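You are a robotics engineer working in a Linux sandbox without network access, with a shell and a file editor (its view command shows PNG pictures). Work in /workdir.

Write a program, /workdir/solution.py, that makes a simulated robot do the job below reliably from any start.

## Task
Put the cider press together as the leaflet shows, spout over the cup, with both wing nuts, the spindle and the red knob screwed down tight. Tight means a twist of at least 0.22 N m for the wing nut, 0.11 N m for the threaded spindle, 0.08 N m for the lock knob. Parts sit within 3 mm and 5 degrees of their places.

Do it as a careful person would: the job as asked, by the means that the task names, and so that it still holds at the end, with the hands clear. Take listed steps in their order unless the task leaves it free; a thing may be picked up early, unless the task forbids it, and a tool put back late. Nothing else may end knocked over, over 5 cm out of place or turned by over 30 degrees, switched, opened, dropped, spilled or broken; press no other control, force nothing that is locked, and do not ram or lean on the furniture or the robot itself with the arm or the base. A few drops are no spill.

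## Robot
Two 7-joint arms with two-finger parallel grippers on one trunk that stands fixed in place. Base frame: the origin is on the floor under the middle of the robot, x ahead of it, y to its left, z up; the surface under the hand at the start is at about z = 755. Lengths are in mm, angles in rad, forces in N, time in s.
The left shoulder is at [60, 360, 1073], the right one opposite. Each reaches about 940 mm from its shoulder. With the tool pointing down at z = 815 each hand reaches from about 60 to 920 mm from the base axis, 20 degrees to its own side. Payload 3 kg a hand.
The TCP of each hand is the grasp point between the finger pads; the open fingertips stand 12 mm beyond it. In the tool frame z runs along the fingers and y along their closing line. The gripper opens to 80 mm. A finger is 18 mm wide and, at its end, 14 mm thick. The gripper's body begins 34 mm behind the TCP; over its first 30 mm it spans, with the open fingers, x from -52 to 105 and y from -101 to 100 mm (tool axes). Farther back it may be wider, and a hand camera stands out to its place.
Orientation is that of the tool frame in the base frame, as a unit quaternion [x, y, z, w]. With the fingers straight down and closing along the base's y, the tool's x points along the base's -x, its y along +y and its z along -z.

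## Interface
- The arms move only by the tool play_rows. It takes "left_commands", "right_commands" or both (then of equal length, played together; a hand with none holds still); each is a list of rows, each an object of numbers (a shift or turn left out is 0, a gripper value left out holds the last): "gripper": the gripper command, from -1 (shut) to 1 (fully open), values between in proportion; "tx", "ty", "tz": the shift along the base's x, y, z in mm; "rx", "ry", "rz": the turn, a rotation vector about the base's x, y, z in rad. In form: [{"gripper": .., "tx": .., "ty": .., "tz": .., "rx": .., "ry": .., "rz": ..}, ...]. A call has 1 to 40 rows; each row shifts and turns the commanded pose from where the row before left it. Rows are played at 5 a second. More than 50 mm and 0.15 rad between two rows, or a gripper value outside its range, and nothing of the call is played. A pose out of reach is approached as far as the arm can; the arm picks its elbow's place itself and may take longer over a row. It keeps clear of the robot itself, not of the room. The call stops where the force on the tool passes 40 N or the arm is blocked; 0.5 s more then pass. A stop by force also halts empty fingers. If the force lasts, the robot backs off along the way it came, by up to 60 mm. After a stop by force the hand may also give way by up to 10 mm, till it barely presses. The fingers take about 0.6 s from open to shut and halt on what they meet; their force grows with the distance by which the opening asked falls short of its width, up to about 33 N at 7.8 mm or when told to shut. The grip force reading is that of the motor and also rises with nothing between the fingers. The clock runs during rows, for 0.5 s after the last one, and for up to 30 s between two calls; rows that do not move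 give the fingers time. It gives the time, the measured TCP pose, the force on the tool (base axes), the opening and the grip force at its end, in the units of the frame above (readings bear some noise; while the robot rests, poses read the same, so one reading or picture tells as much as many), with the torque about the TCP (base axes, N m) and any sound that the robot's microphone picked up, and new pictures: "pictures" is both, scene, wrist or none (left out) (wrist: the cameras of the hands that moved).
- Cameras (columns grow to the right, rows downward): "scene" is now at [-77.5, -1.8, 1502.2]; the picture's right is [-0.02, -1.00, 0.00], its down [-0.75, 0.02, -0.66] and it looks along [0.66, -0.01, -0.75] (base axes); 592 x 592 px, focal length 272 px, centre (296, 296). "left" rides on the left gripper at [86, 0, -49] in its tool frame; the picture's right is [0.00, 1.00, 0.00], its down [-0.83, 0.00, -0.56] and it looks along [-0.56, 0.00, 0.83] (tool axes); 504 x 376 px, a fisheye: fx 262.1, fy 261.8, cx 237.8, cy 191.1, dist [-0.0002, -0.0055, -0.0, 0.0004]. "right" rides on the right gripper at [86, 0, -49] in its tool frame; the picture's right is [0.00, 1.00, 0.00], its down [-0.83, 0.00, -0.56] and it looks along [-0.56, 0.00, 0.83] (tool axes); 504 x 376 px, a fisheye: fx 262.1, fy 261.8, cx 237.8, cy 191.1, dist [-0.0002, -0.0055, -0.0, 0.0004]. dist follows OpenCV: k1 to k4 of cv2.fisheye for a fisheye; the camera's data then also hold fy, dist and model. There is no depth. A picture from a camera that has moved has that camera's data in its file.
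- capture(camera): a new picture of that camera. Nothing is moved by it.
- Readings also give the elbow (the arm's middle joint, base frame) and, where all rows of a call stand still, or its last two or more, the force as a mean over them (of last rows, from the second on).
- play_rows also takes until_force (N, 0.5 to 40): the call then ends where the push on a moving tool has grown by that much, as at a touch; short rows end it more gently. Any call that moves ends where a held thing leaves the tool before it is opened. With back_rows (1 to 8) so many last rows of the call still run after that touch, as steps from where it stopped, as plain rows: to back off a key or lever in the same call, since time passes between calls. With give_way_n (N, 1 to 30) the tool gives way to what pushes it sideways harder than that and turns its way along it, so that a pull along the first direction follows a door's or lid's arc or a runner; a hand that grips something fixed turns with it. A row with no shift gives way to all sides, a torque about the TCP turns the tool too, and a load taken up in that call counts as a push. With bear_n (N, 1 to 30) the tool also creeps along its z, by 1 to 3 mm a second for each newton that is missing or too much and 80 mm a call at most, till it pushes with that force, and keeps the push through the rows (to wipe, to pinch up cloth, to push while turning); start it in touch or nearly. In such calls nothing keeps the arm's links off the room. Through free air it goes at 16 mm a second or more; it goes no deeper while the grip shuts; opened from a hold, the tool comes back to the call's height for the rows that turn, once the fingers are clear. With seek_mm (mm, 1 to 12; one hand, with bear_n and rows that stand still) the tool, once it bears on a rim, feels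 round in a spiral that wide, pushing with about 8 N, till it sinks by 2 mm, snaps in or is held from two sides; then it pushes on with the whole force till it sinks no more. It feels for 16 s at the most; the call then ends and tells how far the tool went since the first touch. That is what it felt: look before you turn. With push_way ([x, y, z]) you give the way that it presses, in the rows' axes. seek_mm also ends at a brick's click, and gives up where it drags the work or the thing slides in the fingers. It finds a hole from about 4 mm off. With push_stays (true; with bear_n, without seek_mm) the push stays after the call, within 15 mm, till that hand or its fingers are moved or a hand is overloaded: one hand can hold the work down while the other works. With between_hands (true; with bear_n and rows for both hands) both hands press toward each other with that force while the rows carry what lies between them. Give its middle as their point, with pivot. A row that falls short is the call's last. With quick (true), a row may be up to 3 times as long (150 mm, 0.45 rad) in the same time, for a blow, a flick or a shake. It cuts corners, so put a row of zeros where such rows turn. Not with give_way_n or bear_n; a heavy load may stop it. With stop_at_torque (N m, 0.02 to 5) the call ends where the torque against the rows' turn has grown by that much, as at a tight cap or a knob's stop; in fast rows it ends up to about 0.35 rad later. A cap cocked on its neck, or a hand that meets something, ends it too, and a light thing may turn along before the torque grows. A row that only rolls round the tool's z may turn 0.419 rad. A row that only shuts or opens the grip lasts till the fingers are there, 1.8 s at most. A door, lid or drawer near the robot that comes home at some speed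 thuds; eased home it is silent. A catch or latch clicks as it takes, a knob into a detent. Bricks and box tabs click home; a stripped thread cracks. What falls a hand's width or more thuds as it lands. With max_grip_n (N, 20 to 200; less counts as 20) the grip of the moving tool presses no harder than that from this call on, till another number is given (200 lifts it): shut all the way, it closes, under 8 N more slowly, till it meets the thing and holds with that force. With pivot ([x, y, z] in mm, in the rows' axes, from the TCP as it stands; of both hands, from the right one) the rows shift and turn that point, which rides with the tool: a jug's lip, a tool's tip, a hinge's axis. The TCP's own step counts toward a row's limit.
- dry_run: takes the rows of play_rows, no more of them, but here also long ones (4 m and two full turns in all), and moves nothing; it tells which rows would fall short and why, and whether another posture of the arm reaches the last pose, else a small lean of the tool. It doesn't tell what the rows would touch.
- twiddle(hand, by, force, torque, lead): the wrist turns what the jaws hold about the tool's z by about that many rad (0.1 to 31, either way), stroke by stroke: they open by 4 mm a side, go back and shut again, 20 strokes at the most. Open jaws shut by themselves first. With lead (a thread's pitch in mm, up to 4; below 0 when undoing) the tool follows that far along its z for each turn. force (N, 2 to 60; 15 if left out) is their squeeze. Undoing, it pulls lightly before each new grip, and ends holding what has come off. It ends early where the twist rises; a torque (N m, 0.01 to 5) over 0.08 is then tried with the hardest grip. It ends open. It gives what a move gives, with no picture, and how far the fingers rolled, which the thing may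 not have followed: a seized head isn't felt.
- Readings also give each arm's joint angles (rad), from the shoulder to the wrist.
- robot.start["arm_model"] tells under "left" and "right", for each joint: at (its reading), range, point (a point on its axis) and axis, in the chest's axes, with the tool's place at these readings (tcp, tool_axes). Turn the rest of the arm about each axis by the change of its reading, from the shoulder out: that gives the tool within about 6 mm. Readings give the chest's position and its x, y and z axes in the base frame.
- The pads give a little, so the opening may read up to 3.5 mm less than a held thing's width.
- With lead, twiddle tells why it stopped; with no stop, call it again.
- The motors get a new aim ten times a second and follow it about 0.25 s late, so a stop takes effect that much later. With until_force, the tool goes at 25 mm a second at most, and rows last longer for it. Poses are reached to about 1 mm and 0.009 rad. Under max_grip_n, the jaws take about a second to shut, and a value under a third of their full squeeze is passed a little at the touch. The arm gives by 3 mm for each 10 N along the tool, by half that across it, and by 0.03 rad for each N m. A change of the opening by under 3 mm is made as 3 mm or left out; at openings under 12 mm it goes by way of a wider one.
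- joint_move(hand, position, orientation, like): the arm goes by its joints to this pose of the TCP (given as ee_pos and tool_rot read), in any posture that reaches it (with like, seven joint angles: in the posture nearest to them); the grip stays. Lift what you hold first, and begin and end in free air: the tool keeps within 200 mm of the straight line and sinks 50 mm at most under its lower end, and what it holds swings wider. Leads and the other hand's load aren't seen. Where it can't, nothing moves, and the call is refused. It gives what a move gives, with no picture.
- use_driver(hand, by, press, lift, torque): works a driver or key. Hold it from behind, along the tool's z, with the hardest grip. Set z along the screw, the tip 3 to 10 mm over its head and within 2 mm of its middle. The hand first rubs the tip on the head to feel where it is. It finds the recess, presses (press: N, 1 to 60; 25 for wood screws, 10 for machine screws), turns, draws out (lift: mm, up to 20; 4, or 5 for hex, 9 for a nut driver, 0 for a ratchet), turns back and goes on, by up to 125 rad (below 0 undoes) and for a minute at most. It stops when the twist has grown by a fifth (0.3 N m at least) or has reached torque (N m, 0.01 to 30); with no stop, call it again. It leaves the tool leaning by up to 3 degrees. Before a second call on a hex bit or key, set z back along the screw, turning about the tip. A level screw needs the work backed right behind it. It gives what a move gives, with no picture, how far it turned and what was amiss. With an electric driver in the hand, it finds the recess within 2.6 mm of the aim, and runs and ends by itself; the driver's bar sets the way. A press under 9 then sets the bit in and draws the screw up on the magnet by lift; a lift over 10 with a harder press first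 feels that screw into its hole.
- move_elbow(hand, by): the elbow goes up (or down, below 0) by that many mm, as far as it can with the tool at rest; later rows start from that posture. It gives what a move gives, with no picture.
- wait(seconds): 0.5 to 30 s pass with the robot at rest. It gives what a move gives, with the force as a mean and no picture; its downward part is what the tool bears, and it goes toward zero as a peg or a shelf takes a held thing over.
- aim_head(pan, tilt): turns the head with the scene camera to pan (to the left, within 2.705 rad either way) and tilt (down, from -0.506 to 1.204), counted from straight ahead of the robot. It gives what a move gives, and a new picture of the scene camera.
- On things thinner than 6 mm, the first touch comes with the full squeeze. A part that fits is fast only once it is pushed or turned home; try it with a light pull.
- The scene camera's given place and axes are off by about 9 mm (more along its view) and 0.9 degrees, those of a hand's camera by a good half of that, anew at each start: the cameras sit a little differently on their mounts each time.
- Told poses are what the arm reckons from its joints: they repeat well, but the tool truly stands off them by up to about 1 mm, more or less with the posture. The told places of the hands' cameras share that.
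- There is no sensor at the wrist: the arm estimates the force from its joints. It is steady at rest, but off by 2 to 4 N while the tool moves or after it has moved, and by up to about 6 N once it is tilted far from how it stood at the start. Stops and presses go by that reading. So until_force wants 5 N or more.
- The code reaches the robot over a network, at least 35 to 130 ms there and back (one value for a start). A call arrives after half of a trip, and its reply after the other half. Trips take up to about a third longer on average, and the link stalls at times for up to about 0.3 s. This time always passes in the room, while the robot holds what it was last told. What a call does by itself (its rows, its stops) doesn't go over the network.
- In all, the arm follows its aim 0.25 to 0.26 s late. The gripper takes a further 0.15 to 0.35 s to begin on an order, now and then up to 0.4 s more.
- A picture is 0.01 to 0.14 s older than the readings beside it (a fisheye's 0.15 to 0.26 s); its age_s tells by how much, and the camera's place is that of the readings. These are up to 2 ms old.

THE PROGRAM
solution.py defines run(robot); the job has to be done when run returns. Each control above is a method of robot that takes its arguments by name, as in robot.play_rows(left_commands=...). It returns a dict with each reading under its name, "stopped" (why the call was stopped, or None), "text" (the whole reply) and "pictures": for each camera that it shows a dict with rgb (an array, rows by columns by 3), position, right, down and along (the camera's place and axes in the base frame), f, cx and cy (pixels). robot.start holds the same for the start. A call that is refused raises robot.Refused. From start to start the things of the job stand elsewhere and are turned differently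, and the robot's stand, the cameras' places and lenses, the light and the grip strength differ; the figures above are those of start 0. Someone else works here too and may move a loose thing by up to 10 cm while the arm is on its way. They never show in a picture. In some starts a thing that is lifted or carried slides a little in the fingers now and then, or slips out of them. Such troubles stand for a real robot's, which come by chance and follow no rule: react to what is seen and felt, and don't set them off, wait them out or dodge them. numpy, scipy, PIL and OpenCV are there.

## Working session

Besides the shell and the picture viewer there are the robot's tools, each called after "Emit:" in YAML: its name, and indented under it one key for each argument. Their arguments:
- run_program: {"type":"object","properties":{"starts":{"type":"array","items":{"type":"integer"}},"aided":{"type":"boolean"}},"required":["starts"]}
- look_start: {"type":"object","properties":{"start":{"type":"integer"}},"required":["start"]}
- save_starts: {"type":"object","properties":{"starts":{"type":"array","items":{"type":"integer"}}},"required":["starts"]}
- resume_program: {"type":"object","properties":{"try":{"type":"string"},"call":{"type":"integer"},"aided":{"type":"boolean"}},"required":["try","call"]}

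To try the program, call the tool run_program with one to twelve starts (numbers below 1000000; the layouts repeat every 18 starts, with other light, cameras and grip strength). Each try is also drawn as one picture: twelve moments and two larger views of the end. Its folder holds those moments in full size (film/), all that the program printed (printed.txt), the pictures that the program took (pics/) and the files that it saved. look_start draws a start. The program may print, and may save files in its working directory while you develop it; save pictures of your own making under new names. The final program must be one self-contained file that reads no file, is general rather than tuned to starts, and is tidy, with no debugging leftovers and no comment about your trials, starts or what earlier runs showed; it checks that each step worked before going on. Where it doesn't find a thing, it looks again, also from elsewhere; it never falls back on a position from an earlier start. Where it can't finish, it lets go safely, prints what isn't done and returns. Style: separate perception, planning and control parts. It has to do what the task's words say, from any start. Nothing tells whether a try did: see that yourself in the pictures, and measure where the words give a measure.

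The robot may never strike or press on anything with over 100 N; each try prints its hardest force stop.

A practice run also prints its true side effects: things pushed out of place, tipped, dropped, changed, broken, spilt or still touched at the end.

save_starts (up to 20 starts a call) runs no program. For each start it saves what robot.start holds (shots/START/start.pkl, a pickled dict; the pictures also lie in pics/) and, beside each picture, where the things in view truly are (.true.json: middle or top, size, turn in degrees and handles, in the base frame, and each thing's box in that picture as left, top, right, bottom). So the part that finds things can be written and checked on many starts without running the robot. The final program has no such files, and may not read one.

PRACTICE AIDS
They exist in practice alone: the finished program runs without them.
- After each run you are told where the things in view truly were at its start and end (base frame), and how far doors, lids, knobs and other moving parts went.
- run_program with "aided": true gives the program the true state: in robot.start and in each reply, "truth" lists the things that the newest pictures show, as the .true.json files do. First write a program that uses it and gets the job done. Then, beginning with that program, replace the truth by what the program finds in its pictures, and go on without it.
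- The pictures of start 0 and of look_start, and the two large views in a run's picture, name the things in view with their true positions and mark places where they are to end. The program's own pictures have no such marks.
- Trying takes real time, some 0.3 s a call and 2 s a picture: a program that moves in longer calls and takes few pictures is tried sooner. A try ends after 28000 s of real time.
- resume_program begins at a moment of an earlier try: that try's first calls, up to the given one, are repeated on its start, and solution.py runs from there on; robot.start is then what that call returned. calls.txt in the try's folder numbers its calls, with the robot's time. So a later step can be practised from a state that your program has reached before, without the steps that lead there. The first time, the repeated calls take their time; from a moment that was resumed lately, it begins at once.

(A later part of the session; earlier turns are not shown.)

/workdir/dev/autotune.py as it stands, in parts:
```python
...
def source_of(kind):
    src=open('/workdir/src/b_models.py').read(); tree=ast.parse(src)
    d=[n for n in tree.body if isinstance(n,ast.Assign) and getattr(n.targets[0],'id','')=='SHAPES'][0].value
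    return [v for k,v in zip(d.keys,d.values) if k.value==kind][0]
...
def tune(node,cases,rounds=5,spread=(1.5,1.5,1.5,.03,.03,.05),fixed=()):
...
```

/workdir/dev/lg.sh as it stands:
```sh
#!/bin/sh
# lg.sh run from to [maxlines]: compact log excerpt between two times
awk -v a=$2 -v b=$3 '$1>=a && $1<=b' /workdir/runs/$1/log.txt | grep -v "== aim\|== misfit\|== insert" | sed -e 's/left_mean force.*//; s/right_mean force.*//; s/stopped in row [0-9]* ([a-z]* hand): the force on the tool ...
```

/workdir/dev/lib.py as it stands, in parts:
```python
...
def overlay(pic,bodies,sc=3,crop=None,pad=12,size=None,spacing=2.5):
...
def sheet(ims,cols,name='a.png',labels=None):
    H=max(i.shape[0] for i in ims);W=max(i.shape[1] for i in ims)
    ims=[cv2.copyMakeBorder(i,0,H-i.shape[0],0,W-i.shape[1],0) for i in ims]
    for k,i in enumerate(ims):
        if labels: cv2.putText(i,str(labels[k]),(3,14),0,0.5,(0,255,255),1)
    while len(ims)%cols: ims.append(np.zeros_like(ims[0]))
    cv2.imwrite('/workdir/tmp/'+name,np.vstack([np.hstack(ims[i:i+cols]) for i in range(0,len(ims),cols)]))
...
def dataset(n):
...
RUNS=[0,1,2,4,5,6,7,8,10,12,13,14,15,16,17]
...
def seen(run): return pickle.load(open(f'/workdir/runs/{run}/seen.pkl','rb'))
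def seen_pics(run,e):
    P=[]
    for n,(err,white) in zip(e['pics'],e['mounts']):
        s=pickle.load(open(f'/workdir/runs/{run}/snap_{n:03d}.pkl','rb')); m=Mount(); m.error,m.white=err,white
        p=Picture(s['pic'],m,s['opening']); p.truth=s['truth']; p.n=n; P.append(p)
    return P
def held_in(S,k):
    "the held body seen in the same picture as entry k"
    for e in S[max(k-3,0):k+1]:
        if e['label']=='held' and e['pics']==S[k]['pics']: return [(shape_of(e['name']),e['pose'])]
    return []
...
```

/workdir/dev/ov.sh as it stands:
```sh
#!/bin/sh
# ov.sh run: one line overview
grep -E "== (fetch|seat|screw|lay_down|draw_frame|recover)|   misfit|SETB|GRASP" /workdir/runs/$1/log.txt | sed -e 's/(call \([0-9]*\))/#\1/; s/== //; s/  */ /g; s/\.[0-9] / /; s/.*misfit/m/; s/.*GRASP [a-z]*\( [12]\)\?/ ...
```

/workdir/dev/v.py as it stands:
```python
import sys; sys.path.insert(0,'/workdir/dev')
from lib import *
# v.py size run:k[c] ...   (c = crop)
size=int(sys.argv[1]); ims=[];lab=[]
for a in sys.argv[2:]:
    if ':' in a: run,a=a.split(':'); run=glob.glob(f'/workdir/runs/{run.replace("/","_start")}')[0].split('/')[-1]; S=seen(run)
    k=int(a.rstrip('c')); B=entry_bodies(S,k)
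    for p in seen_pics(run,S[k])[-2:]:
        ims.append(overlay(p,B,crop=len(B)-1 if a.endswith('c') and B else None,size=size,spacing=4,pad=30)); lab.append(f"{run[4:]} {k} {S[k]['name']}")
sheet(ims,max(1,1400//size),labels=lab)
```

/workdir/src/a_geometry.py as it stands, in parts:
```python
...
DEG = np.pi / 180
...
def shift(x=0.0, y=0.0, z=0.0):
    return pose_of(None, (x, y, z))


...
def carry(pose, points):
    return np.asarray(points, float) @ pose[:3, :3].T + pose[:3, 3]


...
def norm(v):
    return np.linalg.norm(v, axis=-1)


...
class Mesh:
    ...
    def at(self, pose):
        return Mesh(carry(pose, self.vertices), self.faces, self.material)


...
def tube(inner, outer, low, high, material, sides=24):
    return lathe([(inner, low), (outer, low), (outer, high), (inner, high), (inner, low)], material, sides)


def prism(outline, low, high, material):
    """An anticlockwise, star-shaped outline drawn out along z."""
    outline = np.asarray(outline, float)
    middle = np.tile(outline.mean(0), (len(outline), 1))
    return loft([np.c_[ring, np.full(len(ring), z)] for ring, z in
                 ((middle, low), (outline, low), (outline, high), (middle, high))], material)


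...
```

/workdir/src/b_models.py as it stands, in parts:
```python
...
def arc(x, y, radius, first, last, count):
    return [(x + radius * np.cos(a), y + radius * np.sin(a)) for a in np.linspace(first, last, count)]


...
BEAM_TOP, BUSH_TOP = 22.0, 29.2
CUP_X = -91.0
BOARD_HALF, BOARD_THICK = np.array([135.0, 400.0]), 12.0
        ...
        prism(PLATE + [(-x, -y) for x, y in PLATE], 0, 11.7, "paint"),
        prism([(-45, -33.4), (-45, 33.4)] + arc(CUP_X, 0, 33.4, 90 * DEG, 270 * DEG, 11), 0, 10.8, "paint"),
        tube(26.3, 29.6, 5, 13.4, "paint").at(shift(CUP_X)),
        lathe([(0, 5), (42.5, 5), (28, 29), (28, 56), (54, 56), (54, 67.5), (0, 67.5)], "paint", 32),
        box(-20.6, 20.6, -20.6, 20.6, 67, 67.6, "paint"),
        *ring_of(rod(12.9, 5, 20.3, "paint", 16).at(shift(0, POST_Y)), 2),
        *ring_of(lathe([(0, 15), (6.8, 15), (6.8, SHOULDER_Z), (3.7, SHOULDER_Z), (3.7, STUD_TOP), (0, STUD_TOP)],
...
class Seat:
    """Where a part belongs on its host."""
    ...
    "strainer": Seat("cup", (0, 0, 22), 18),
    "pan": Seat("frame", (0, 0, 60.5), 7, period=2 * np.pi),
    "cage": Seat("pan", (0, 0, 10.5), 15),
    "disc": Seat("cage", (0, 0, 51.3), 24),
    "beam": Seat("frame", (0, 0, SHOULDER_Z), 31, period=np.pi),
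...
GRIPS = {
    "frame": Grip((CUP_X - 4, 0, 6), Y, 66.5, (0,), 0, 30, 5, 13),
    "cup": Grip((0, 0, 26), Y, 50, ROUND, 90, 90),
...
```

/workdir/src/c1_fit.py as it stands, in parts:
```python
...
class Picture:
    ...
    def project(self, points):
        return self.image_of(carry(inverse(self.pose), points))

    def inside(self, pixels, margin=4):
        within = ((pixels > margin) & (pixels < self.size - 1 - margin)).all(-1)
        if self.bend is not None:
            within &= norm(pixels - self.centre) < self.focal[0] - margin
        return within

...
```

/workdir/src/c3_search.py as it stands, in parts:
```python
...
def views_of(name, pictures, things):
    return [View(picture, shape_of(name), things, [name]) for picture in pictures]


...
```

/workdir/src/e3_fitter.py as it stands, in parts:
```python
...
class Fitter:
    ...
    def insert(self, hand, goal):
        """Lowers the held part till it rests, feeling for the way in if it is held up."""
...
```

```bash
cd /workdir && cat dev/autotune.py dev/t7.py dev/t11.py; cat dev/lib.py
```

```text
import sys,ast,re; sys.path.insert(0,'/workdir/dev')
from lib import *
def source_of(kind):
    src=open('/workdir/src/b_models.py').read(); tree=ast.parse(src)
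    d=[n for n in tree.body if isinstance(n,ast.Assign) and getattr(n.targets[0],'id','')=='SHAPES'][0].value
    return [v for k,v in zip(d.keys,d.values) if k.value==kind][0]
class Par(ast.NodeTransformer):
    def __init__(s): s.vals=[]
    def visit_Call(s,n):
        f=getattr(n.func,'id',getattr(n.func,'attr',''))
        if f=='turn': return n
        n.func=s.visit(n.func); args=[]; after=False
        for i,a in enumerate(n.args):
            skip=after or (f=='ring_of' and i==1) or (f=='arc' and i>2)
            after|=isinstance(a,ast.Constant) and isinstance(a.value,str)
            args.append(a if skip else s.visit(a))
        n.args=args; return n
    def visit_Name(s,n):
        v=globals().get(n.id)
        return s.visit_Constant(ast.Constant(abs(v)),np.sign(v)) if isinstance(v,float) and n.id!='DEG' else n
    def visit_Constant(s,n,sign=1):
        if isinstance(n.value,str) or n.value==0: return n
        if n.value not in s.vals: s.vals.append(n.value)
        return ast.parse(f'{int(sign)}*PP[{s.vals.index(n.value)}]',mode='eval').body
def tune(node,cases,rounds=5,spread=(1.5,1.5,1.5,.03,.03,.05),fixed=()):
    "cases: [picture,pose,others,odds]"
    tr=Par(); code=compile(ast.fix_missing_locations(ast.Expression(tr.visit(node))),'s','eval'); v0=np.array(tr.vals,float); v=v0.copy()
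    build=lambda v:eval(code,globals()|{'PP':v})
    for r in range(rounds):
        sh=build(v); alt=[build(v+.25*e) for e in np.eye(len(v))]; H=np.diag([1e6 if x in fixed else 20. for x in v0]); b=-H@(v-v0)*.3; sc=[]
        trees=[]
        for a in alt:
            n=np.ceil(norm(a.edges[:,1]-a.edges[:,0])/.7).astype(int); k=np.repeat(np.arange(len(n)),n); t=np.concatenate([(np.arange(m)+.5)/m for m in n])
            e=a.edges[k,1]-a.edges[k,0]; u=unit(e); trees.append((cKDTree(np.c_[a.edges[k,0]+t[:,None]*e,3*abs(u)]),u))
        for c in cases:
            p,pose,oth,odds=c[:4]
            if len(c)==4: c.append(Guess(sh,pose,spread,odds={p:odds}))
            g=c[4]; g.shape=sh; fit([g],[p],(4,2.5) if r==0 else (2.5,),oth)
            ed=visible_edges(sh,g.pose,p,oth,most=600)
            if len(ed.points)<20: continue
            off,w,J,_=edge_equations(g,p,ed,2.5); uv,nn=edge_normals(p,g.pose,ed); cols=[]
            for tree,u in trees:
                j=tree.query(np.c_[ed.points,3*abs(ed.directions)])[1]; q=tree.data[j,:3]; q=q+u[j]*((ed.points-q)*u[j]).sum(1,keepdims=True)
                cols.append(np.where(norm(q-ed.points)<.5,((p.project(carry(g.pose,q))-uv)*nn).sum(1)/.25,0))
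            K=np.array(cols).T; sc.append(w.mean()*1.27); w=w*.2
            A=J.T@(J*w[:,None])+np.diag(1/np.array(spread)**2); C=J.T@(K*w[:,None]); drift=untwist(inverse(g.basis)@g.pose@inverse(g.first)@g.basis)
            H+=K.T@(K*w[:,None])-C.T@np.linalg.solve(A,C); b+=K.T@(w*off)-C.T@np.linalg.solve(A,J.T@(w*off)-drift/np.array(spread)**2)
        v=v+np.clip(1.4*np.linalg.solve(H,b),-.8,.8)
    sd=np.sqrt(np.diag(np.linalg.inv(H)))
    print(len(cases),'cases %.2f:'%np.mean(sc),' '.join(f'{a:g}>{x:.1f}'+('?' if s>.15 else '') for a,x,s in zip(v0,v,sd)),flush=True)
    return build(v)
if __name__=='__main__':
  for kind in sys.argv[1:]:
    cases=[]; 
    for n in RUNS:
        M,P,tr,T=loaded(n); T['stands']=T['board']
        for side in M: M[side].white=board_tints([p for p in P if p.side==side and p.tag=='survey'],T['board'])
        for name in T:
            if kind_of(name)!=kind: continue
            sh=SHAPES[kind]; c=carry(T[name],sh.middle)
            for p in sorted([p for p in P if p.inside(p.project(c),40)],key=lambda p:norm(p.eye-c))[:3 if sh.radius>55 else 2]:
                v=View(p,name,T); cases.append([p,T[name],v.others,v.any_odds])
    print(kind,end=' '); sh=tune(source_of(kind),cases)
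    sheet([overlay(c[0],[(sh,c[4].pose)],crop=0,size=300,pad=6) for c in cases[:20:4]],5,f'tune_{kind}.png')
import sys; sys.path.insert(0,'/workdir/dev')
from lib import *
for n in map(int,sys.argv[1:]) if len(sys.argv)>1 else RUNS:
    M,P,tr,T=loaded(n); t0=time.time(); S=[p for p in P if p.tag=='survey']; line=[]
    for side in M:
        M[side].error=np.eye(4); B,m=calibrate([p for p in S if p.side==side],moved(T['board'],(25,-30,0))); line.append(f"{np.round(m.pose[:3,3]-(FRAMES[n][0]+32.5,FRAMES[n][1],767),1)} {m.edges:.2f}")
    known={'board':B,'frame':m.pose,'stands':B}
    for name in ['pan','beam','cage','wheel','cup','disc','strainer','knob','spindle','nut 1','nut 2']:
        k=kind_of(name); t=time.time()
        m=find_part(name,S,known,B[:3,3],(240,500))
        if m is None: line.append(f'{name} NONE'); continue
        known[name]=m.pose
        d=min((difference(k,m.pose,T[a]) for a in T if kind_of(a)==k),default=(-1,-1))
        if d[0]>4 or d[1]>.27 or m.edges<.45: line.append(f"{k} {m.colour:.1f}/{m.edges:.2f} {d[0]:.0f}mm {d[1]/DEG:.0f}d")
    pickle.dump((known,{s:(M[s].error,M[s].white) for s in M}),open(f'/workdir/tmp/known{n}.pkl','wb'))
    print(n,'|'.join(line),'%.0fs'%(time.time()-t0),flush=True)
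import sys; sys.path.insert(0,'/workdir/dev')
from lib import *
KEY={'strainer':'strainer','disc':'disc','nut':'nut','spindle':'spindle','knob':'knob'}
for n in map(int,sys.argv[1:]):
    M,P,tr=dataset(n); known,mm=pickle.load(open(f'/workdir/tmp/known{n}.pkl','rb')); line=[]; t0=time.time()
    for s in M: M[s].error,M[s].white=mm[s]
    C=[p for p in P if p.tag!='survey']; groups=[]
    for p in C:
        aim=p.eye+190*p.pose[:3,2]
        if groups and groups[-1][0].tag==p.tag and len(groups[-1])<2: groups[-1].append(p)
        else: groups.append([p])
    for g in groups:
        kind=[k for k in KEY if k in g[0].tag][0]
        t=min((t for t in tr if t['name']==g[0].tag),key=lambda t:sum(norm(p.project(np.array(t['centre']))-p.centre) for p in g)); c=np.array(t['centre'])
        name=min((k for k in list(known)+['nut 1','nut 2','spindle'] if kind_of(k)==kind),key=lambda k:norm(known[k][:3,3]-c) if k in known else 100)
        m=find_part(name,g,known,c+(15,-10,0),(110,110))
        if m is None: line.append(f'{name} NONE'); continue
        known[name]=m.pose; e=carry(m.pose,shape_of(name).middle)-c; dt=tilt_of(m.pose)/DEG-t['tilt']
        if abs(e).max()>2 or abs(dt)>4 or m.edges<.45: line.append(f"{name}({len(g)}) {m.colour:.1f}/{m.edges:.2f} {np.round(e,1)} {t['tilt']}{dt:+.0f}")
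    pickle.dump((known,mm),open(f'/workdir/tmp/close{n}.pkl','wb'))
    print(n,'|'.join(line),'%.0fs'%(time.time()-t0),flush=True)
import glob,pickle,sys,time,json,os
for _f in sorted(glob.glob('/workdir/src/*.py')):
    exec(compile(open(_f).read(),_f,'exec'))
np.set_printoptions(precision=2,suppress=True,linewidth=200)
def snaps(run):
    return [pickle.load(open(f,'rb')) for f in sorted(glob.glob(glob.glob(f'/workdir/runs/{run}*')[0]+'/snap_*.pkl'))]
def ortho(pic,plane,w,h,s,grid=10):
    "plane: pose; image x = plane x, image up = plane y"
    xs=(np.arange(int(w*s))+.5)/s-w/2; ys=h/2-(np.arange(int(h*s))+.5)/s
    P=np.stack(list(np.meshgrid(xs,ys))+[np.zeros((len(ys),len(xs)))],-1)
    uv=pic.project(carry(plane,P)).astype(np.float32)
    im=cv2.remap(pic.rgb,uv[...,0],uv[...,1],cv2.INTER_CUBIC)[...,::-1].copy()
    im=(255*(im/255.)**.75).astype(np.uint8)
    if grid:
        for x in np.arange(-(w//2//grid)*grid,w/2,grid):
            for y in np.arange(-(h//2//grid)*grid,h/2,grid):
                cv2.circle(im,(int((x+w/2)*s),int((h/2-y)*s)),1 if (x or y) else 3,(255,255,0),-1)
    return im
def overlay(pic,bodies,sc=3,crop=None,pad=12,size=None,spacing=2.5):
    uvs=[]
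    for i,(sh,T) in enumerate(bodies):
        p=visible_edges(sh,T,pic,pic.blockers+[b for j,b in enumerate(bodies) if j!=i],spacing=spacing,most=1500).points
        uvs.append(pic.project(carry(T,p)))
    uv=np.concatenate(uvs) if uvs else np.zeros((0,2))
    x0,y0,x1,y1=0,0,*pic.size
    if crop is not None and len(uvs[crop]):
        x0,y0=np.maximum(uvs[crop].min(0)-pad,0).astype(int); x1,y1=np.minimum(uvs[crop].max(0)+pad,pic.size).astype(int)
    if size: sc=size/max(x1-x0,y1-y0)
    im=cv2.resize(pic.rgb[y0:y1,x0:x1,::-1],None,fx=sc,fy=sc,interpolation=cv2.INTER_CUBIC)
    im=(255*(im/255.)**.75).astype(np.uint8)
    for u in uv:
        q=((u-(x0,y0)+.5)*sc-.5)
        cv2.circle(im,(int(round(q[0])),int(round(q[1]))),1 if sc>2.2 else 0,(0,255,0),-1)
    return im[::-1,::-1].copy() if pic.bend is not None else im
def sheet(ims,cols,name='a.png',labels=None):
    H=max(i.shape[0] for i in ims);W=max(i.shape[1] for i in ims)
    ims=[cv2.copyMakeBorder(i,0,H-i.shape[0],0,W-i.shape[1],0) for i in ims]
    for k,i in enumerate(ims):
        if labels: cv2.putText(i,str(labels[k]),(3,14),0,0.5,(0,255,255),1)
    while len(ims)%cols: ims.append(np.zeros_like(ims[0]))
    cv2.imwrite('/workdir/tmp/'+name,np.vstack([np.hstack(ims[i:i+cols]) for i in range(0,len(ims),cols)]))
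FRAMES=[(418,-20),(668,-120),(768,-20),(718,30),(718,-120),(768,30),(718,-120),(668,-20),(668,-70),(768,-20),(768,80),(618,-20),(718,30),(718,30),(668,-70),(668,-20),(718,-20),(618,80)]
def dataset(n):
    d=[x for x in glob.glob(f'/workdir/runs/02[23]_start{n}')][0]
    S=[pickle.load(open(f,'rb')) for f in sorted(glob.glob(d+'/snap_*.pkl'))]
    M={'left':Mount(),'right':Mount()}; P=[]; tr={}
    for s in S:
        p=Picture(s['pic'],M[s['hand']]); p.side=s['hand']; p.tag=s['tag']; p.tool=p.told@inverse(CAMERA_ON_TOOL); p.opening=s['read'][s['hand']+'_opening']
        p.blockers=[(hand_shape(p.opening),p.tool)]; P.append(p)
        for t in s['truth'] or []: tr[(t['name'],tuple(t['centre']))]=t
    return M,P,list(tr.values())
RUNS=[0,1,2,4,5,6,7,8,10,12,13,14,15,16,17]
def loaded(n):
    cal=pickle.load(open('/workdir/tmp/cal.pkl','rb')); M,P,tr=dataset(n)
    for side in M: M[side].error=cal[n,side][0]
    return M,P,tr,pickle.load(open('/workdir/tmp/poses.pkl','rb'))[n]
def seen(run): return pickle.load(open(f'/workdir/runs/{run}/seen.pkl','rb'))
def seen_pics(run,e):
    P=[]
    for n,(err,white) in zip(e['pics'],e['mounts']):
        s=pickle.load(open(f'/workdir/runs/{run}/snap_{n:03d}.pkl','rb')); m=Mount(); m.error,m.white=err,white
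        p=Picture(s['pic'],m,s['opening']); p.truth=s['truth']; p.n=n; P.append(p)
    return P
def held_in(S,k):
    "the held body seen in the same picture as entry k"
    for e in S[max(k-3,0):k+1]:
        if e['label']=='held' and e['pics']==S[k]['pics']: return [(shape_of(e['name']),e['pose'])]
    return []
def entry_bodies(S,k):
    e=S[k]; T=e['things']
    if e['pose'] is None: return []
    if e['label']=='press': d=e['pose']@inverse(T['frame']); return [(shape_of(n),d@T[n]) for n in e['members']]+held_in(S,k)
    return [(shape_of(e['name']),e['pose'])]
```

```bash
cd /workdir && python3 - <<'E'
import re
p='src/b_models.py'; s=open(p).read()
s=s.replace("CUP_X = -91.0","CUP_X = -90.0")
s=s.replace("""        prism([(-45, -33.4), (-45, 33.4)] + arc(CUP_X, 0, 33.4, 90 * DEG, 270 * DEG, 11), 0, 10.8, "paint"),
        tube(26.3, 29.6, 5, 13.4, "paint").at(shift(CUP_X)),""","""        prism([(-45, -32.5), (-45, 32.5), (-105, 32.5), (-114, 30), (-120.5, 23.5), (-122.5, 14), (-122.5, -14),
               (-120.5, -23.5), (-114, -30), (-105, -32.5)], 0, 11.7, "paint"),
        tube(26.5, 30.4, 5.1, 14.4, "paint").at(shift(CUP_X)),""")
s=s.replace("(54, 56), (54, 67.5)","(55, 56), (55, 67.5)")
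s=s.replace('"pan": Seat("frame", (0, 0, 60.5)','"pan": Seat("frame", (0, 0, 61.8)').replace('(0, 0, 10.5), 15','(0, 0, 10.7), 15').replace('"cage", (0, 0, 51.3), 24','"cage", (0, 0, 53.5), 22')
open(p,'w').write(s)
E
cat > dev/t15.py <<'E'
import sys; sys.path.insert(0,'/workdir/dev')
from autotune import *
cases=[]
for n in RUNS:
    M,P,tr=dataset(n); T,mm=pickle.load(open(f'/workdir/tmp/close{n}.pkl','rb'))
    for s in M: M[s].error,M[s].white=mm[s]
    c=carry(T['frame'],(-40,0,20))
    for p in sorted([p for p in P if p.inside(p.project(c),50)],key=lambda p:norm(p.eye-c))[:3]:
        v,=views_of('frame',[p],T); cases.append([p,T['frame'],v.others,v.any_odds])
for run in ('024_start11','024_start15','024_start5'):
    S=seen(run)
    for k,e in enumerate(S):
        if (e['label']=='press' and len(e['members'])<3) or (e['name']=='frame' and e['label']=='track'):
            p=seen_pics(run,e)[0]; p.blockers+=held_in(S,k); T=dict(e['things'])
            v,=views_of('frame',[p],T); cases.append([p,e['pose'],v.others,v.any_odds])
sh=tune(source_of('frame'),cases,rounds=6,spread=(3,3,.7,.004,.004,.03))
pickle.dump([(c[4].pose) for c in cases],open('/workdir/tmp/fr.pkl','wb'))
sheet([overlay(c[0],[(sh,c[4].pose)],crop=0,size=460,pad=6,spacing=4) for c in cases[::-1][:36:6]],3)
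E
time python3 dev/t15.py
```

```text
72 cases 0.44: 11.7>10.6 45>44.9? 32.5>32.8 105>105.0? 114>114.4? 30>30.5? 120.5>121.0? 23.5>23.7? 122.5>122.9 14>14.1? 26.5>26.7 30.4>30.1 5.1>5.1? 14.4>14.9 90>90.3 5>5.0? 42.5>42.5? 28>28.3? 29>29.0? 56>55.5 55>54.2 67.5>67.5 20.6>20.6 67>67.4? 67.6>67.5 12.9>12.7 20.3>19.7 100>100.5 15>15.0? 6.8>6.9 190>189.9? 3.7>3.6 221>220.9?
real	0m28.890s
user	0m44.583s
sys	0m0.571s
```

View /workdir/tmp/a.png

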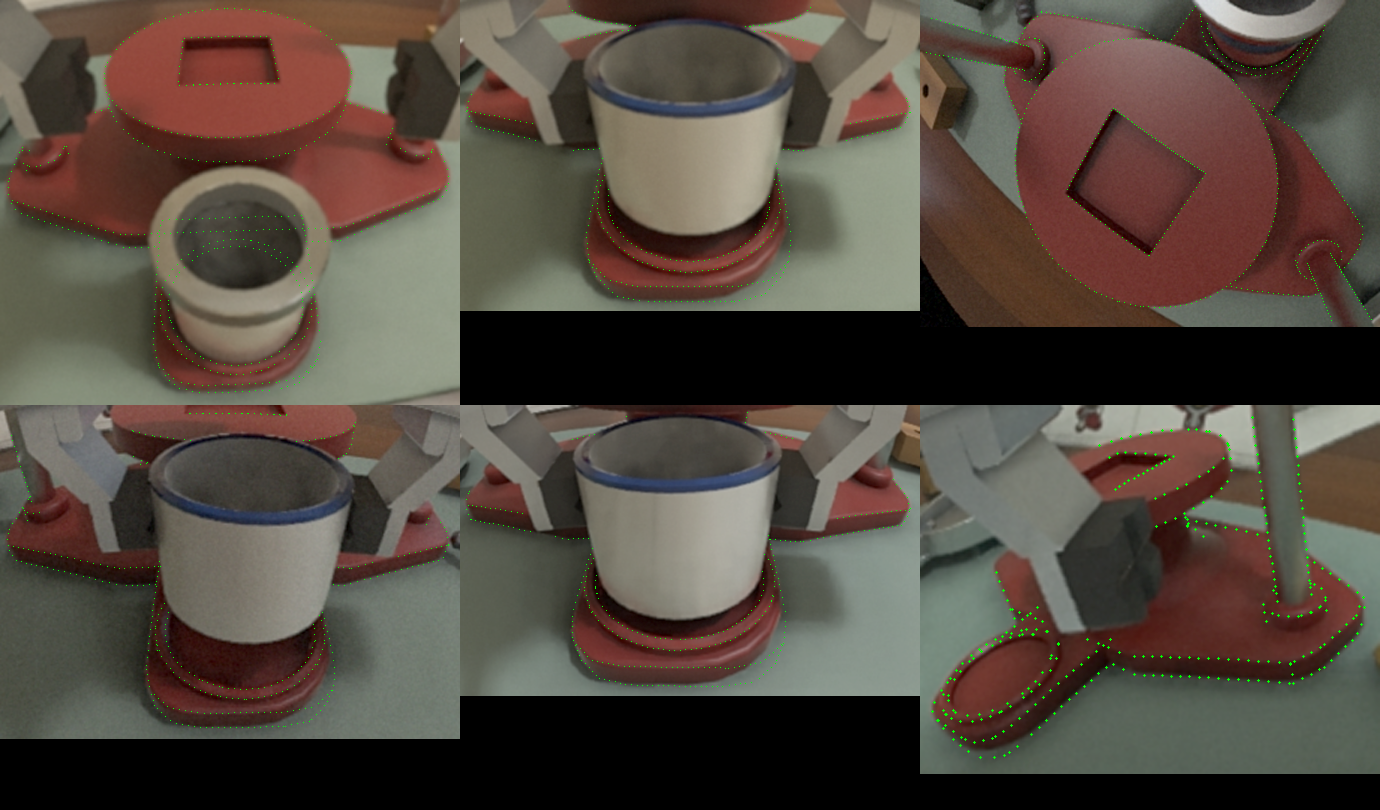

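```bash
cd /workdir && python3 - <<'E'
p='src/b_models.py'; s=open(p).read()
s=s.replace("""prism([(-45, -32.5), (-45, 32.5), (-105, 32.5), (-114, 30), (-120.5, 23.5), (-122.5, 14), (-122.5, -14),
               (-120.5, -23.5), (-114, -30), (-105, -32.5)], 0, 11.7, "paint"),""","""prism([(-45, -32.8), (-45, 32.8), (-105, 32.8), (-114.4, 30.5), (-121, 23.7), (-122.9, 14.1), (-122.9, -3),
               (-119.5, -15.2), (-112.5, -24.5), (-103, -30.8), (-92, -32.8)], 0, 10.8, "paint"),""").replace("0, 11.7, \"paint\"","0, 11.2, \"paint\"").replace("tube(26.5, 30.4, 5.1, 14.4","tube(26.7, 30.1, 5.1, 14.9").replace("(55, 56), (55, 67.5)","(54.2, 56), (54.2, 67.5)")
open(p,'w').write(s)
E
time python3 dev/t15.py
```

```text
72 cases 0.46: 11.2>10.7 45>45.0? 32.8>32.9 105>105.1? 114.4>114.5? 30.5>30.8? 121>121.1? 23.7>23.7? 122.9>122.9 14.1>14.2? 3>3.2? 119.5>120.0? 15.2>15.3? 112.5>112.9? 24.5>24.9? 103>103.3? 30.8>31.2? 92>92.0? 10.8>10.0 26.7>26.8 30.1>30.2 5.1>5.1? 14.9>15.1 90>90.3 5>5.0? 42.5>42.5? 28>28.3? 29>29.0? 56>55.5 54.2>54.1 67.5>67.5 20.6>20.6 67>67.4? 67.6>67.5 12.9>12.7 20.3>19.8 100>100.5 15>15.0? 6.8>6.9 190>189.8? 3.7>3.6 221>220.9?
real	0m32.130s
user	0m49.535s
sys	0m0.424s
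```

View /workdir/tmp/a.png

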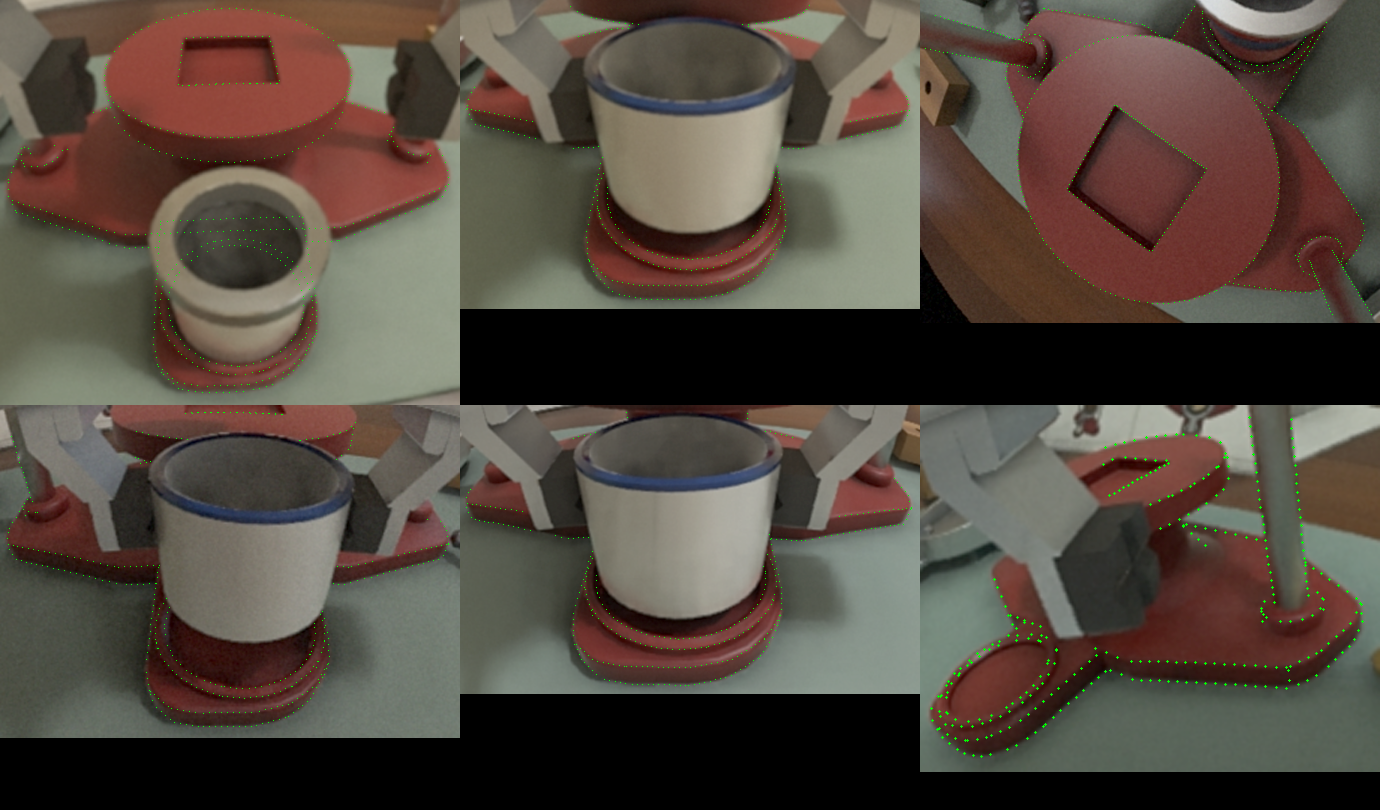

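```bash
cd /workdir && sed -i 's/CUP_X = -90.0/CUP_X = -90.2/; s/(-92, -32.8)\], 0, 10.8/(-92, -32.8)], 0, 10.4/; s/0, 11.2, "paint"/0, 10.9, "paint"/; s/(-119.5, -15.2), (-112.5, -24.5), (-103, -30.8)/(-120, -15.3), (-112.9, -24.9), (-103.3, -31.2)/; s/rod(12.9, 5, 20.3/rod(12.7, 5, 19.8/' src/b_models.py && sed -i 's/"frame": Grip((CUP_X - 4, 0, 6), Y, 66.5/"frame": Grip((CUP_X, 0, 6), Y, 65.6/' src/b_models.py && sh dev/ov.sh 024_start11; grep -n "press frame\|held nut" runs/024_start11/log.txt | tail -22 | cut -c1-170
```

```text
 43 draw_frame #26| 43 fetch cup #26|G left cost3.3 [0 1 0] w50.0 o65.0| 91 seat cup #45|m 1.0 0.4| 104 fetch strainer #59|G left cost3.2 [0 1 0] w55.4 o70.4| 127 seat strainer #77|m 1.6 0.5| 142 fetch pan #92|G left cost4.5 [ 0 1 -153] w3.9 o22.5| 164 seat pan #111|m 1.0 0.5| 181 fetch cage #130|G left cost3.2 [0 1 0] w8.5 o26.5| 205 seat cage #149|m 0.5 0.6| 218 fetch disc #161|G left cost6.1 [20 0 0] w25.7 o40.6| 246 seat disc #180| 293 SETBACK the disc does not go in| 293 recover #192| 295 seat disc #194|m 2.0 0.8|m 2.6 0.6| 357 fetch beam #221|G right cost3.4 [-10 1 0] w35.8 o50.8| 381 seat beam #240|m 1.6 0.6| 403 fetch nut 1 #255|G right cost8.0 [-100 1 0] w41.0 o51.5| 436 seat nut 1 #275| 449 SETBACK the press is not where it was| 449 recover #288| 450 seat nut 1 #289| 454 SETBACK the press is not where it was| 454 recover #295| 454 seat nut 1 #295| 456 SETBACK the press is not where it was| 456 recover #298| 456 lay_down nut 1 #298| 466 fetch nut 1 #304|G left cost4.4 [90 0 0] w40.0 o51.5| 491 seat nut 1 #324| 497 SETBACK the press is not where it was| 497 recover #328| 497 seat nut 1 #328| 499 SETBACK the press is not where it was| 499 recover #331| 499 seat nut 1 #331| 501 SETBACK the press is not where it was| 501 recover #334|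 501 lay_down nut 1 #334| 511 fetch nut 1 #340|G left cost4.1 [90 0 0] w40.0 o51.5| 532 seat nut 1 #360| 538 SETBACK the press is not where it was| 538 recover #365| 538 seat nut 1 #365| 540 SETBACK the press is not where it was| 540 recover #368| 540 lay_down nut 1 #368|
343: 446.9 [113] held nut 1 p[73] [ 649.4 -123.3 1008.2] y178.7 t0.3 c0.7 e0.60 s1.0 err[ 0.4 -1.3  0.2] tilt3 0.2s
344: 446.9 [114] press frame p[73] [617.3 -25.9 874.1] y-0.8 t0.5 c1.2 e0.41 s0.1 err[-0.7 -5.9 -2.9] tilt0 0.1s
348: 449.0 [115] held nut 1 p[74] [ 647.1 -121.2 1007.1] y178.3 t0.8 c0.7 e0.57 s1.0 err[ 1.1 -2.2  0.1] tilt3 0.2s
349: 449.0 [116] press frame p[74] [620.4 -22.8 862.6] y-2.7 t0.2 c0.4 e0.20 s0.1 err[  2.4  -2.8 -14.4] tilt0 0.1s
356: 452.2 [117] held nut 1 p[75] [ 647.3 -121.8 1027.5] y178.9 t0.3 c0.7 e0.67 s1.0 err[ 0.3 -1.8  0.5] tilt3 0.2s
357: 452.2 [118] press frame p[75] [621.3 -23.9 862.9] y-0.9 t0.2 c0.3 e0.28 s0.1 err[  3.3  -3.9 -14.1] tilt0 0.1s
361: 454.4 [119] held nut 1 p[76] [ 645.1 -107.7 1037.9] y179.7 t1.2 c0.8 e0.64 s1.0 err[ 1.1 -1.7  0.9] tilt3 0.1s
362: 454.4 [120] press frame p[76] [619.6 -19.  821.5] y-1.9 t0.3 c-1.0 e0.23 s0.1 err[  1.6   1.  -55.5] tilt0 0.1s
368: 456.6 [121] held nut 1 p[77] [ 645.2 -107.9 1038. ] y179.5 t1.0 c0.8 e0.64 s1.0 err[ 1.2 -1.9  1. ] tilt3 0.1s
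369: 456.6 [122] press frame p[77] [620.1 -12.9 823.4] y-2.2 t0.6 c-0.9 e0.20 s0.1 err[  2.1   7.1 -53.6] tilt0 0.1s
394: 491.9 [126] held nut 1 p[82] [514.4 104.7 848.1] y63.7 t89.0 c0.4 e0.52 s0.8 err[-1.6  1.7  2.1] tilt90 0.1s
399: 497.3 [127] held nut 1 p[83] [ 646.9 -107.9 1036.4] y-59.4 t4.2 c0.4 e0.55 s0.9 err[-0.1  1.1  1.4] tilt2 0.1s
400: 497.3 [128] press frame p[83] [656.8  -3.8 825.6] y1.1 t0.3 c-1.4 e0.15 s0.1 err[ 38.8  16.2 -51.4] tilt0 0.1s
406: 499.5 [129] held nut 1 p[84] [ 646.6 -108.8 1037.6] y-60.5 t1.0 c0.4 e0.52 s0.9 err[-0.4  0.2  0.6] tilt1 0.1s
407: 499.5 [130] press frame p[84] [659.5  11.7 828.7] y1.7 t0.7 c-1.4 e0.14 s0.1 err[ 41.5  31.7 -48.3] tilt0 0.1s
413: 501.6 [131] held nut 1 p[85] [ 646.5 -108.8 1037.5] y-60.2 t1.0 c0.4 e0.52 s0.8 err[-0.5  1.2  0.5] tilt1 0.1s
414: 501.6 [132] press frame p[85] [659.7  13.1 828.3] y1.6 t0.7 c-1.4 e0.14 s0.1 err[ 41.7  33.1 -48.7] tilt0 0.1s
439: 532.2 [136] held nut 1 p[90] [514.1 103.1 849.9] y19.8 t90.1 c0.6 e0.47 s0.8 err[-0.9  3.1  1.9] tilt90 0.1s
445: 538.5 [137] held nut 1 p[91] [ 646.8 -107.8 1037. ] y-45.6 t1.8 c0.6 e0.56 s0.9 err[-0.2  0.2  2. ] tilt1 0.1s
446: 538.5 [138] press frame p[91] [655.5  23.8 829.5] y2.6 t1.2 c-0.9 e0.12 s0.2 err[ 37.5  43.8 -47.5] tilt0 0.1s
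452: 540.6 [139] held nut 1 p[92] [ 646.1 -107.9 1038. ] y-45.8 t0.6 c0.6 e0.55 s0.8 err[-0.9  0.1  2. ] tilt0 0.1s
453: 540.6 [140] press frame p[92] [657.   20.7 829.8] y0.6 t1.1 c-1.1 e0.16 s0.2 err[ 39.   40.7 -47.2] tilt0 0.2s
```

```bash
cd /workdir && sh dev/lg.sh 024_start11 436 449 20 150; python3 dev/v.py 460 024/11:110 112 114 128 138 104
```

```text
 436.3 [108] held nut 1 p[70] [439.3 -261.5 850.3] y154.2 t89.9 c0.6 e0.62 s1.0 err[1.3 0.5 1.3] tilt90
 436.3 == seat nut 1 (call 275)
 440.5 #276 join r -> [644.1 -225.1 1008.8] F[-0.2 -3.9 -0.5] Tz0.12 o40.7
 441.5 #277 join r -> [646.2 -125.3 1026.] F[0.4 -4.7 0.4] Tz0.27 o40.7
 442.5 [109] held nut 1 p[71] [647.1 -121.8 1023.] y178.5 t2.5 c0.7 e0.66 s1.0 err[1.1 -1.8 1.] tilt0
 442.5 [110] press frame p[71] [614.5 -22.7 878.3] y-0.3 t0.1 c1.0 e0.55 s0.1 err[-3.5 -2.7 1.3] tilt0
 442.5 aim [1.8 -0.6 -24.6] [2.4 0.8 -0.] held [-13.7 0.4 2.1] [97.8 -2. 20.9]
 443.8 #280 play r [1.8 -0.6 -13.1] R [2.4 0.8 -0.] -> [648.2 -126.6 1012.7] F[-2.9 -4.8 -0.7] Tz-0.12 o40.7
 444.8 [111] held nut 1 p[72] [649.5 -122.3 1010.3] y178.3 t0.3 c0.7 e0.59 s1.0 err[0.5 -1.3 0.3] tilt3
 444.8 [112] press frame p[72] [615.8 -25. 878.3] y-0.3 t0.1 c0.9 e0.50 s0.1 err[-2.2 -5. 1.3] tilt0
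 444.8 aim [-0.3 -1.1 -9.7] [-0.1 0.3 -0.1] held [-13.7 0.4 2.1] [97.8 -2.3 20.8]
 445.9 #283 play r [-0.3 -1.1 -2.2] -> [648.7 -127.5 1010.7] F[-2.2 -3.9 -0.3] Tz-0.03 o40.7
 446.9 [113] held nut 1 p[73] [649.4 -123.3 1008.2] y178.7 t0.3 c0.7 e0.60 s1.0 err[0.4 -1.3 0.2] tilt3
 446.9 [114] press frame p[73] [617.3 -25.9 874.1] y-0.8 t0.5 c1.2 e0.41 s0.1 err[-0.7 -5.9 -2.9] tilt0
 446.9 aim [-1.6 1.9 -6.1] [0.1 0.4 -0.3] held [-13.8 0.3 2.2] [97.8 -1.8 20.7]
 448.0 #286 play r [-1.6 1.9 -0.6] -> [646.1 -125.1 1009.8] F[-2.5 -4. 0.4] Tz-0.06 o40.7
 449.0 [115] held nut 1 p[74] [647.1 -121.2 1007.1] y178.3 t0.8 c0.7 e0.57 s1.0 err[1.1 -2.2 0.1] tilt3
 449.0 [116] press frame p[74] [620.4 -22.8 862.6] y-2.7 t0.2 c0.4 e0.20 s0.1 err[2.4 -2.8 -14.4] tilt0
 449.0 SETBACK the press is not where it was
 449.0 == recover (call 288)
```

View /workdir/tmp/a.png

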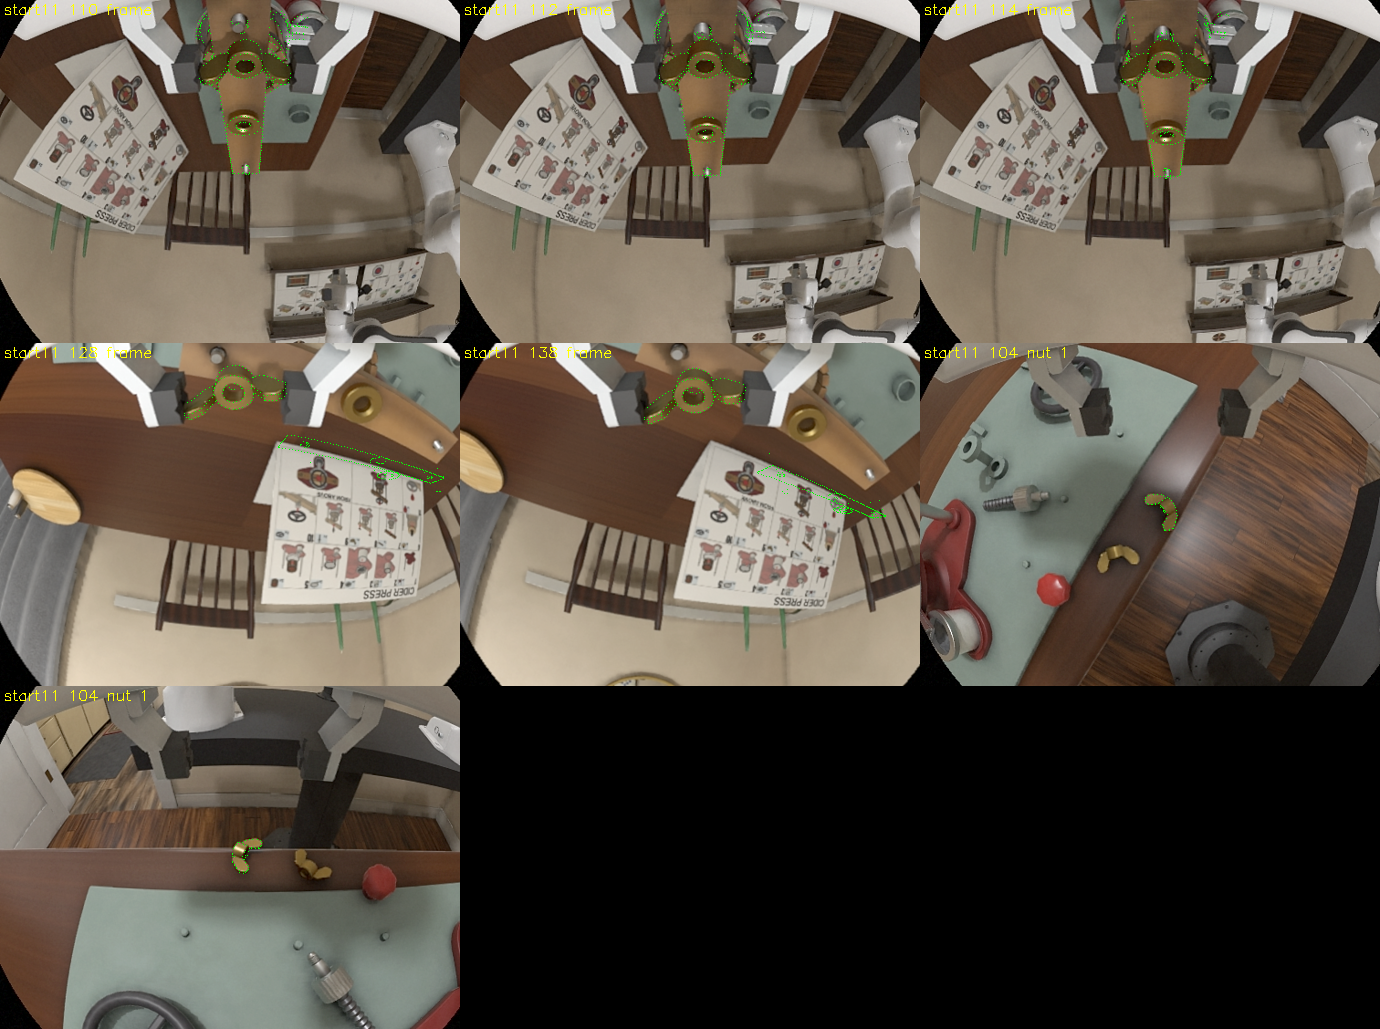

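```bash
cd /workdir && head -c 1500 dev/base.py; echo; grep -n "arm_model" dev/*.py | head; ls runs/024_start11 | grep -v snap | tr '\n' ' '; sed -n 250,258p runs/024_start11/calls.txt | cut -c1-150; sh dev/ov.sh 024_start5;  sh dev/ov.sh 024_start15
```

```text
import numpy as np, pickle, time, os
from scipy.spatial.transform import Rotation as Rot
np.set_printoptions(precision=2,suppress=True,linewidth=200)
DOWN=np.diag([-1.,1.,-1.])
def Rz(a): return Rot.from_rotvec([0,0,a]).as_matrix()
def Ry(a): return Rot.from_rotvec([0,a,0]).as_matrix()
def Rx(a): return Rot.from_rotvec([a,0,0]).as_matrix()
D=np.radians
class Dev:
    def __init__(s,robot):
        s.r=robot; s.last=robot.start; s.log=[]; s.n=0
    def pose(s,h):
        return np.array(s.last[h+'_ee_pos'],float),Rot.from_quat(s.last[h+'_tool_rot']).as_matrix()
    def upd(s,rep):
        s.last={**s.last,**rep}
        if rep.get('stopped'): print('STOPPED',rep['stopped'])
        return rep
    def move(s,h,p,R=None,grip=None,step=45,astep=0.14,**kw):
        p0,R0=s.pose(h)
        R=R0 if R is None else R
        d=np.array(p,float)-p0; w=Rot.from_matrix(R@R0.T).as_rotvec()
        n=int(max(1,np.ceil(np.linalg.norm(d)/step),np.ceil(np.linalg.norm(w)/astep)))
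        row=dict(tx=d[0]/n,ty=d[1]/n,tz=d[2]/n,rx=w[0]/n,ry=w[1]/n,rz=w[2]/n)
        row={k:float(v) for k,v in row.items()}
        if grip is not None: row['gripper']=float(grip/40-1)
        while n>0:
            k=min(n,40); n-=k
            rep=s.upd(s.r.play_rows(**{h+'_commands':[row]*k},**kw))
            if rep['stopped']: break
        return rep
    def grip(s,h,w,**kw):
        return s.upd(s.r.play_rows(**{h+'_commands':[dict(gripper=float(w/40-1))]},**kw))
    def snap(s,h,tag=''):
        s.upd(s.r.wa
dev/base.py:36:        rec=dict(tag=tag,hand=h,pic=rep['pictures'][h],truth=rep.get('truth'),pose=s.pose(h) if h!='scene' else None,read={k:v for k,v in s.last.items() if k not in('pictures','truth','arm_model','text')})
dev/exp.py:13:        pickle.dump(dict(tag=TAG[0],hand=h,pic=r['pictures'][h],truth=r.get('truth'),read={k:v for k,v in R.items() if k not in('pictures','truth','arm_model','text')}),open(f'snap_{_N[0]:03d}.pkl','wb')); _N[0]+=1
dev/exp.py:29:        if 'arm_model' not in robot.start or not robot.start.get('pictures',{}).get('left'):
calls.txt film film.png log.txt pics plan_beam.pkl plan_cage.pkl plan_cup.pkl plan_disc.pkl plan_nut1.pkl plan_pan.pkl plan_strainer.pkl printed.txt seen.pkl solution.py state_0026.pkl state_0045.pkl state_0059.pkl state_0077.pkl state_0092.pkl state_0111.pkl state_0130.pkl state_0149.pkl state_0161.pkl state_0180.pkl state_0192.pkl state_0194.pkl state_0221.pkl state_0240.pkl state_0255.pkl state_0275.pkl state_0288.pkl state_0289.pkl state_0295.pkl state_0298.pkl state_0304.pkl state_0324.pkl state_0328.pkl state_0331.pkl state_0334.pkl state_0340.pkl state_0360.pkl state_0365.pkl state_0368.pkl 250 394.3 s play_rows
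251 399.9 s play_rows
252 401.1 s play_rows
253 402.2 s play_rows
254 403.2 s wait
255 403.3 s capture
256 405.5 s joint_move
257 407.4 s joint_move
258 408.4 s wait
 42 draw_frame #26| 85 fetch cup #42|G left cost3.2 [0 0 0] w50.0 o65.0| 109 seat cup #60|m 1.3 0.7| 130 fetch strainer #75|G left cost2.6 [0 1 0] w55.4 o70.4| 153 seat strainer #94|m 2.2 0.2|m 2.1 0.4| 176 fetch pan #114|G left cost5.1 [ 0 0 153] w4.0 o22.5| 201 seat pan #134|m 0.5 0.5| 215 fetch cage #147|G left cost3.4 [0 1 0] w8.7 o26.5| 238 seat cage #166|m 1.4 0.3| 254 fetch disc #182|G left cost4.1 [0 0 0] w25.7 o40.6| 273 SETBACK the disc has moved| 273 recover #196| 274 fetch disc #197|G left cost4.1 [0 0 0] w25.7 o40.6| 301 seat disc #221|m 3.0 0.1|m 3.4 0.5| 362 SETBACK the disc is not in its place| 362 recover #243| 363 fetch disc #244| 476 SETBACK the disc is not to be found| 476 recover #320| 478 fetch disc #321|G left cost5.8 [-10 1 0] w25.7 o40.6| 503 seat disc #340| 547 SETBACK the disc does not go in| 547 recover #351| 549 seat disc #353| 592 SETBACK the disc does not go in| 592 recover #364| 594 seat disc #366| 643 SETBACK the disc does not go in| 643 recover #384| 645 lay_down disc #386| 654 fetch disc #391|G left cost5.0 [-10 0 0] w25.7 o40.6| 680 seat disc #412| 687 SETBACK the press is not where it was| 687 recover #419| 688 seat disc #420| 690 SETBACK the press is not where it was| 690 recover #423| 690 lay_down disc #423|
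 45 draw_frame #27| 45 fetch cup #27|G left cost3.2 [0 1 0] w50.0 o65.0| 92 seat cup #45|m 0.7 0.8| 118 fetch strainer #63|G left cost4.1 [30 0 0] w55.5 o70.4| 142 seat strainer #81|m 1.4 1.8| 156 fetch pan #93|G left cost4.9 [ 0 1 -153] w3.9 o22.5| 182 seat pan #112|m 0.3 0.5| 201 fetch cage #132|G left cost3.1 [0 1 0] w8.5 o26.5| 225 seat cage #151|m 1.8 0.7| 243 fetch disc #167|G left cost4.2 [0 0 0] w25.7 o40.6| 266 seat disc #186| 269 SETBACK a move was stopped: stopped (left hand): the held thing left the tool; the commanded pose is now the measured one| 269 recover #187| 270 fetch disc #188|G left cost4.2 [0 1 0] w25.7 o40.6| 295 seat disc #208| 343 SETBACK the disc does not go in| 343 recover #221| 345 seat disc #223| 395 SETBACK the disc does not go in| 395 recover #241| 397 seat disc #243| 441 SETBACK the disc does not go in| 441 recover #254| 443 lay_down disc #256| 451 fetch disc #262|G left cost5.1 [10 0 0] w25.5 o40.6| 474 seat disc #280| 524 SETBACK the disc does not go in| 524 recover #296| 526 seat disc #298| 533 SETBACK the press is not where it was| 533 recover #307| 535 seat disc #308| 537 SETBACK the press is not where it was| 537 recover #311| 537 lay_down disc #311| 548 fetch disc #317|G left cost4.5 [0 0 0] w25.6 o40.6| 570 seat disc #335| 579 SETBACK the press is not where it was| 579 recover #342| 579 lay_down disc #342|
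```

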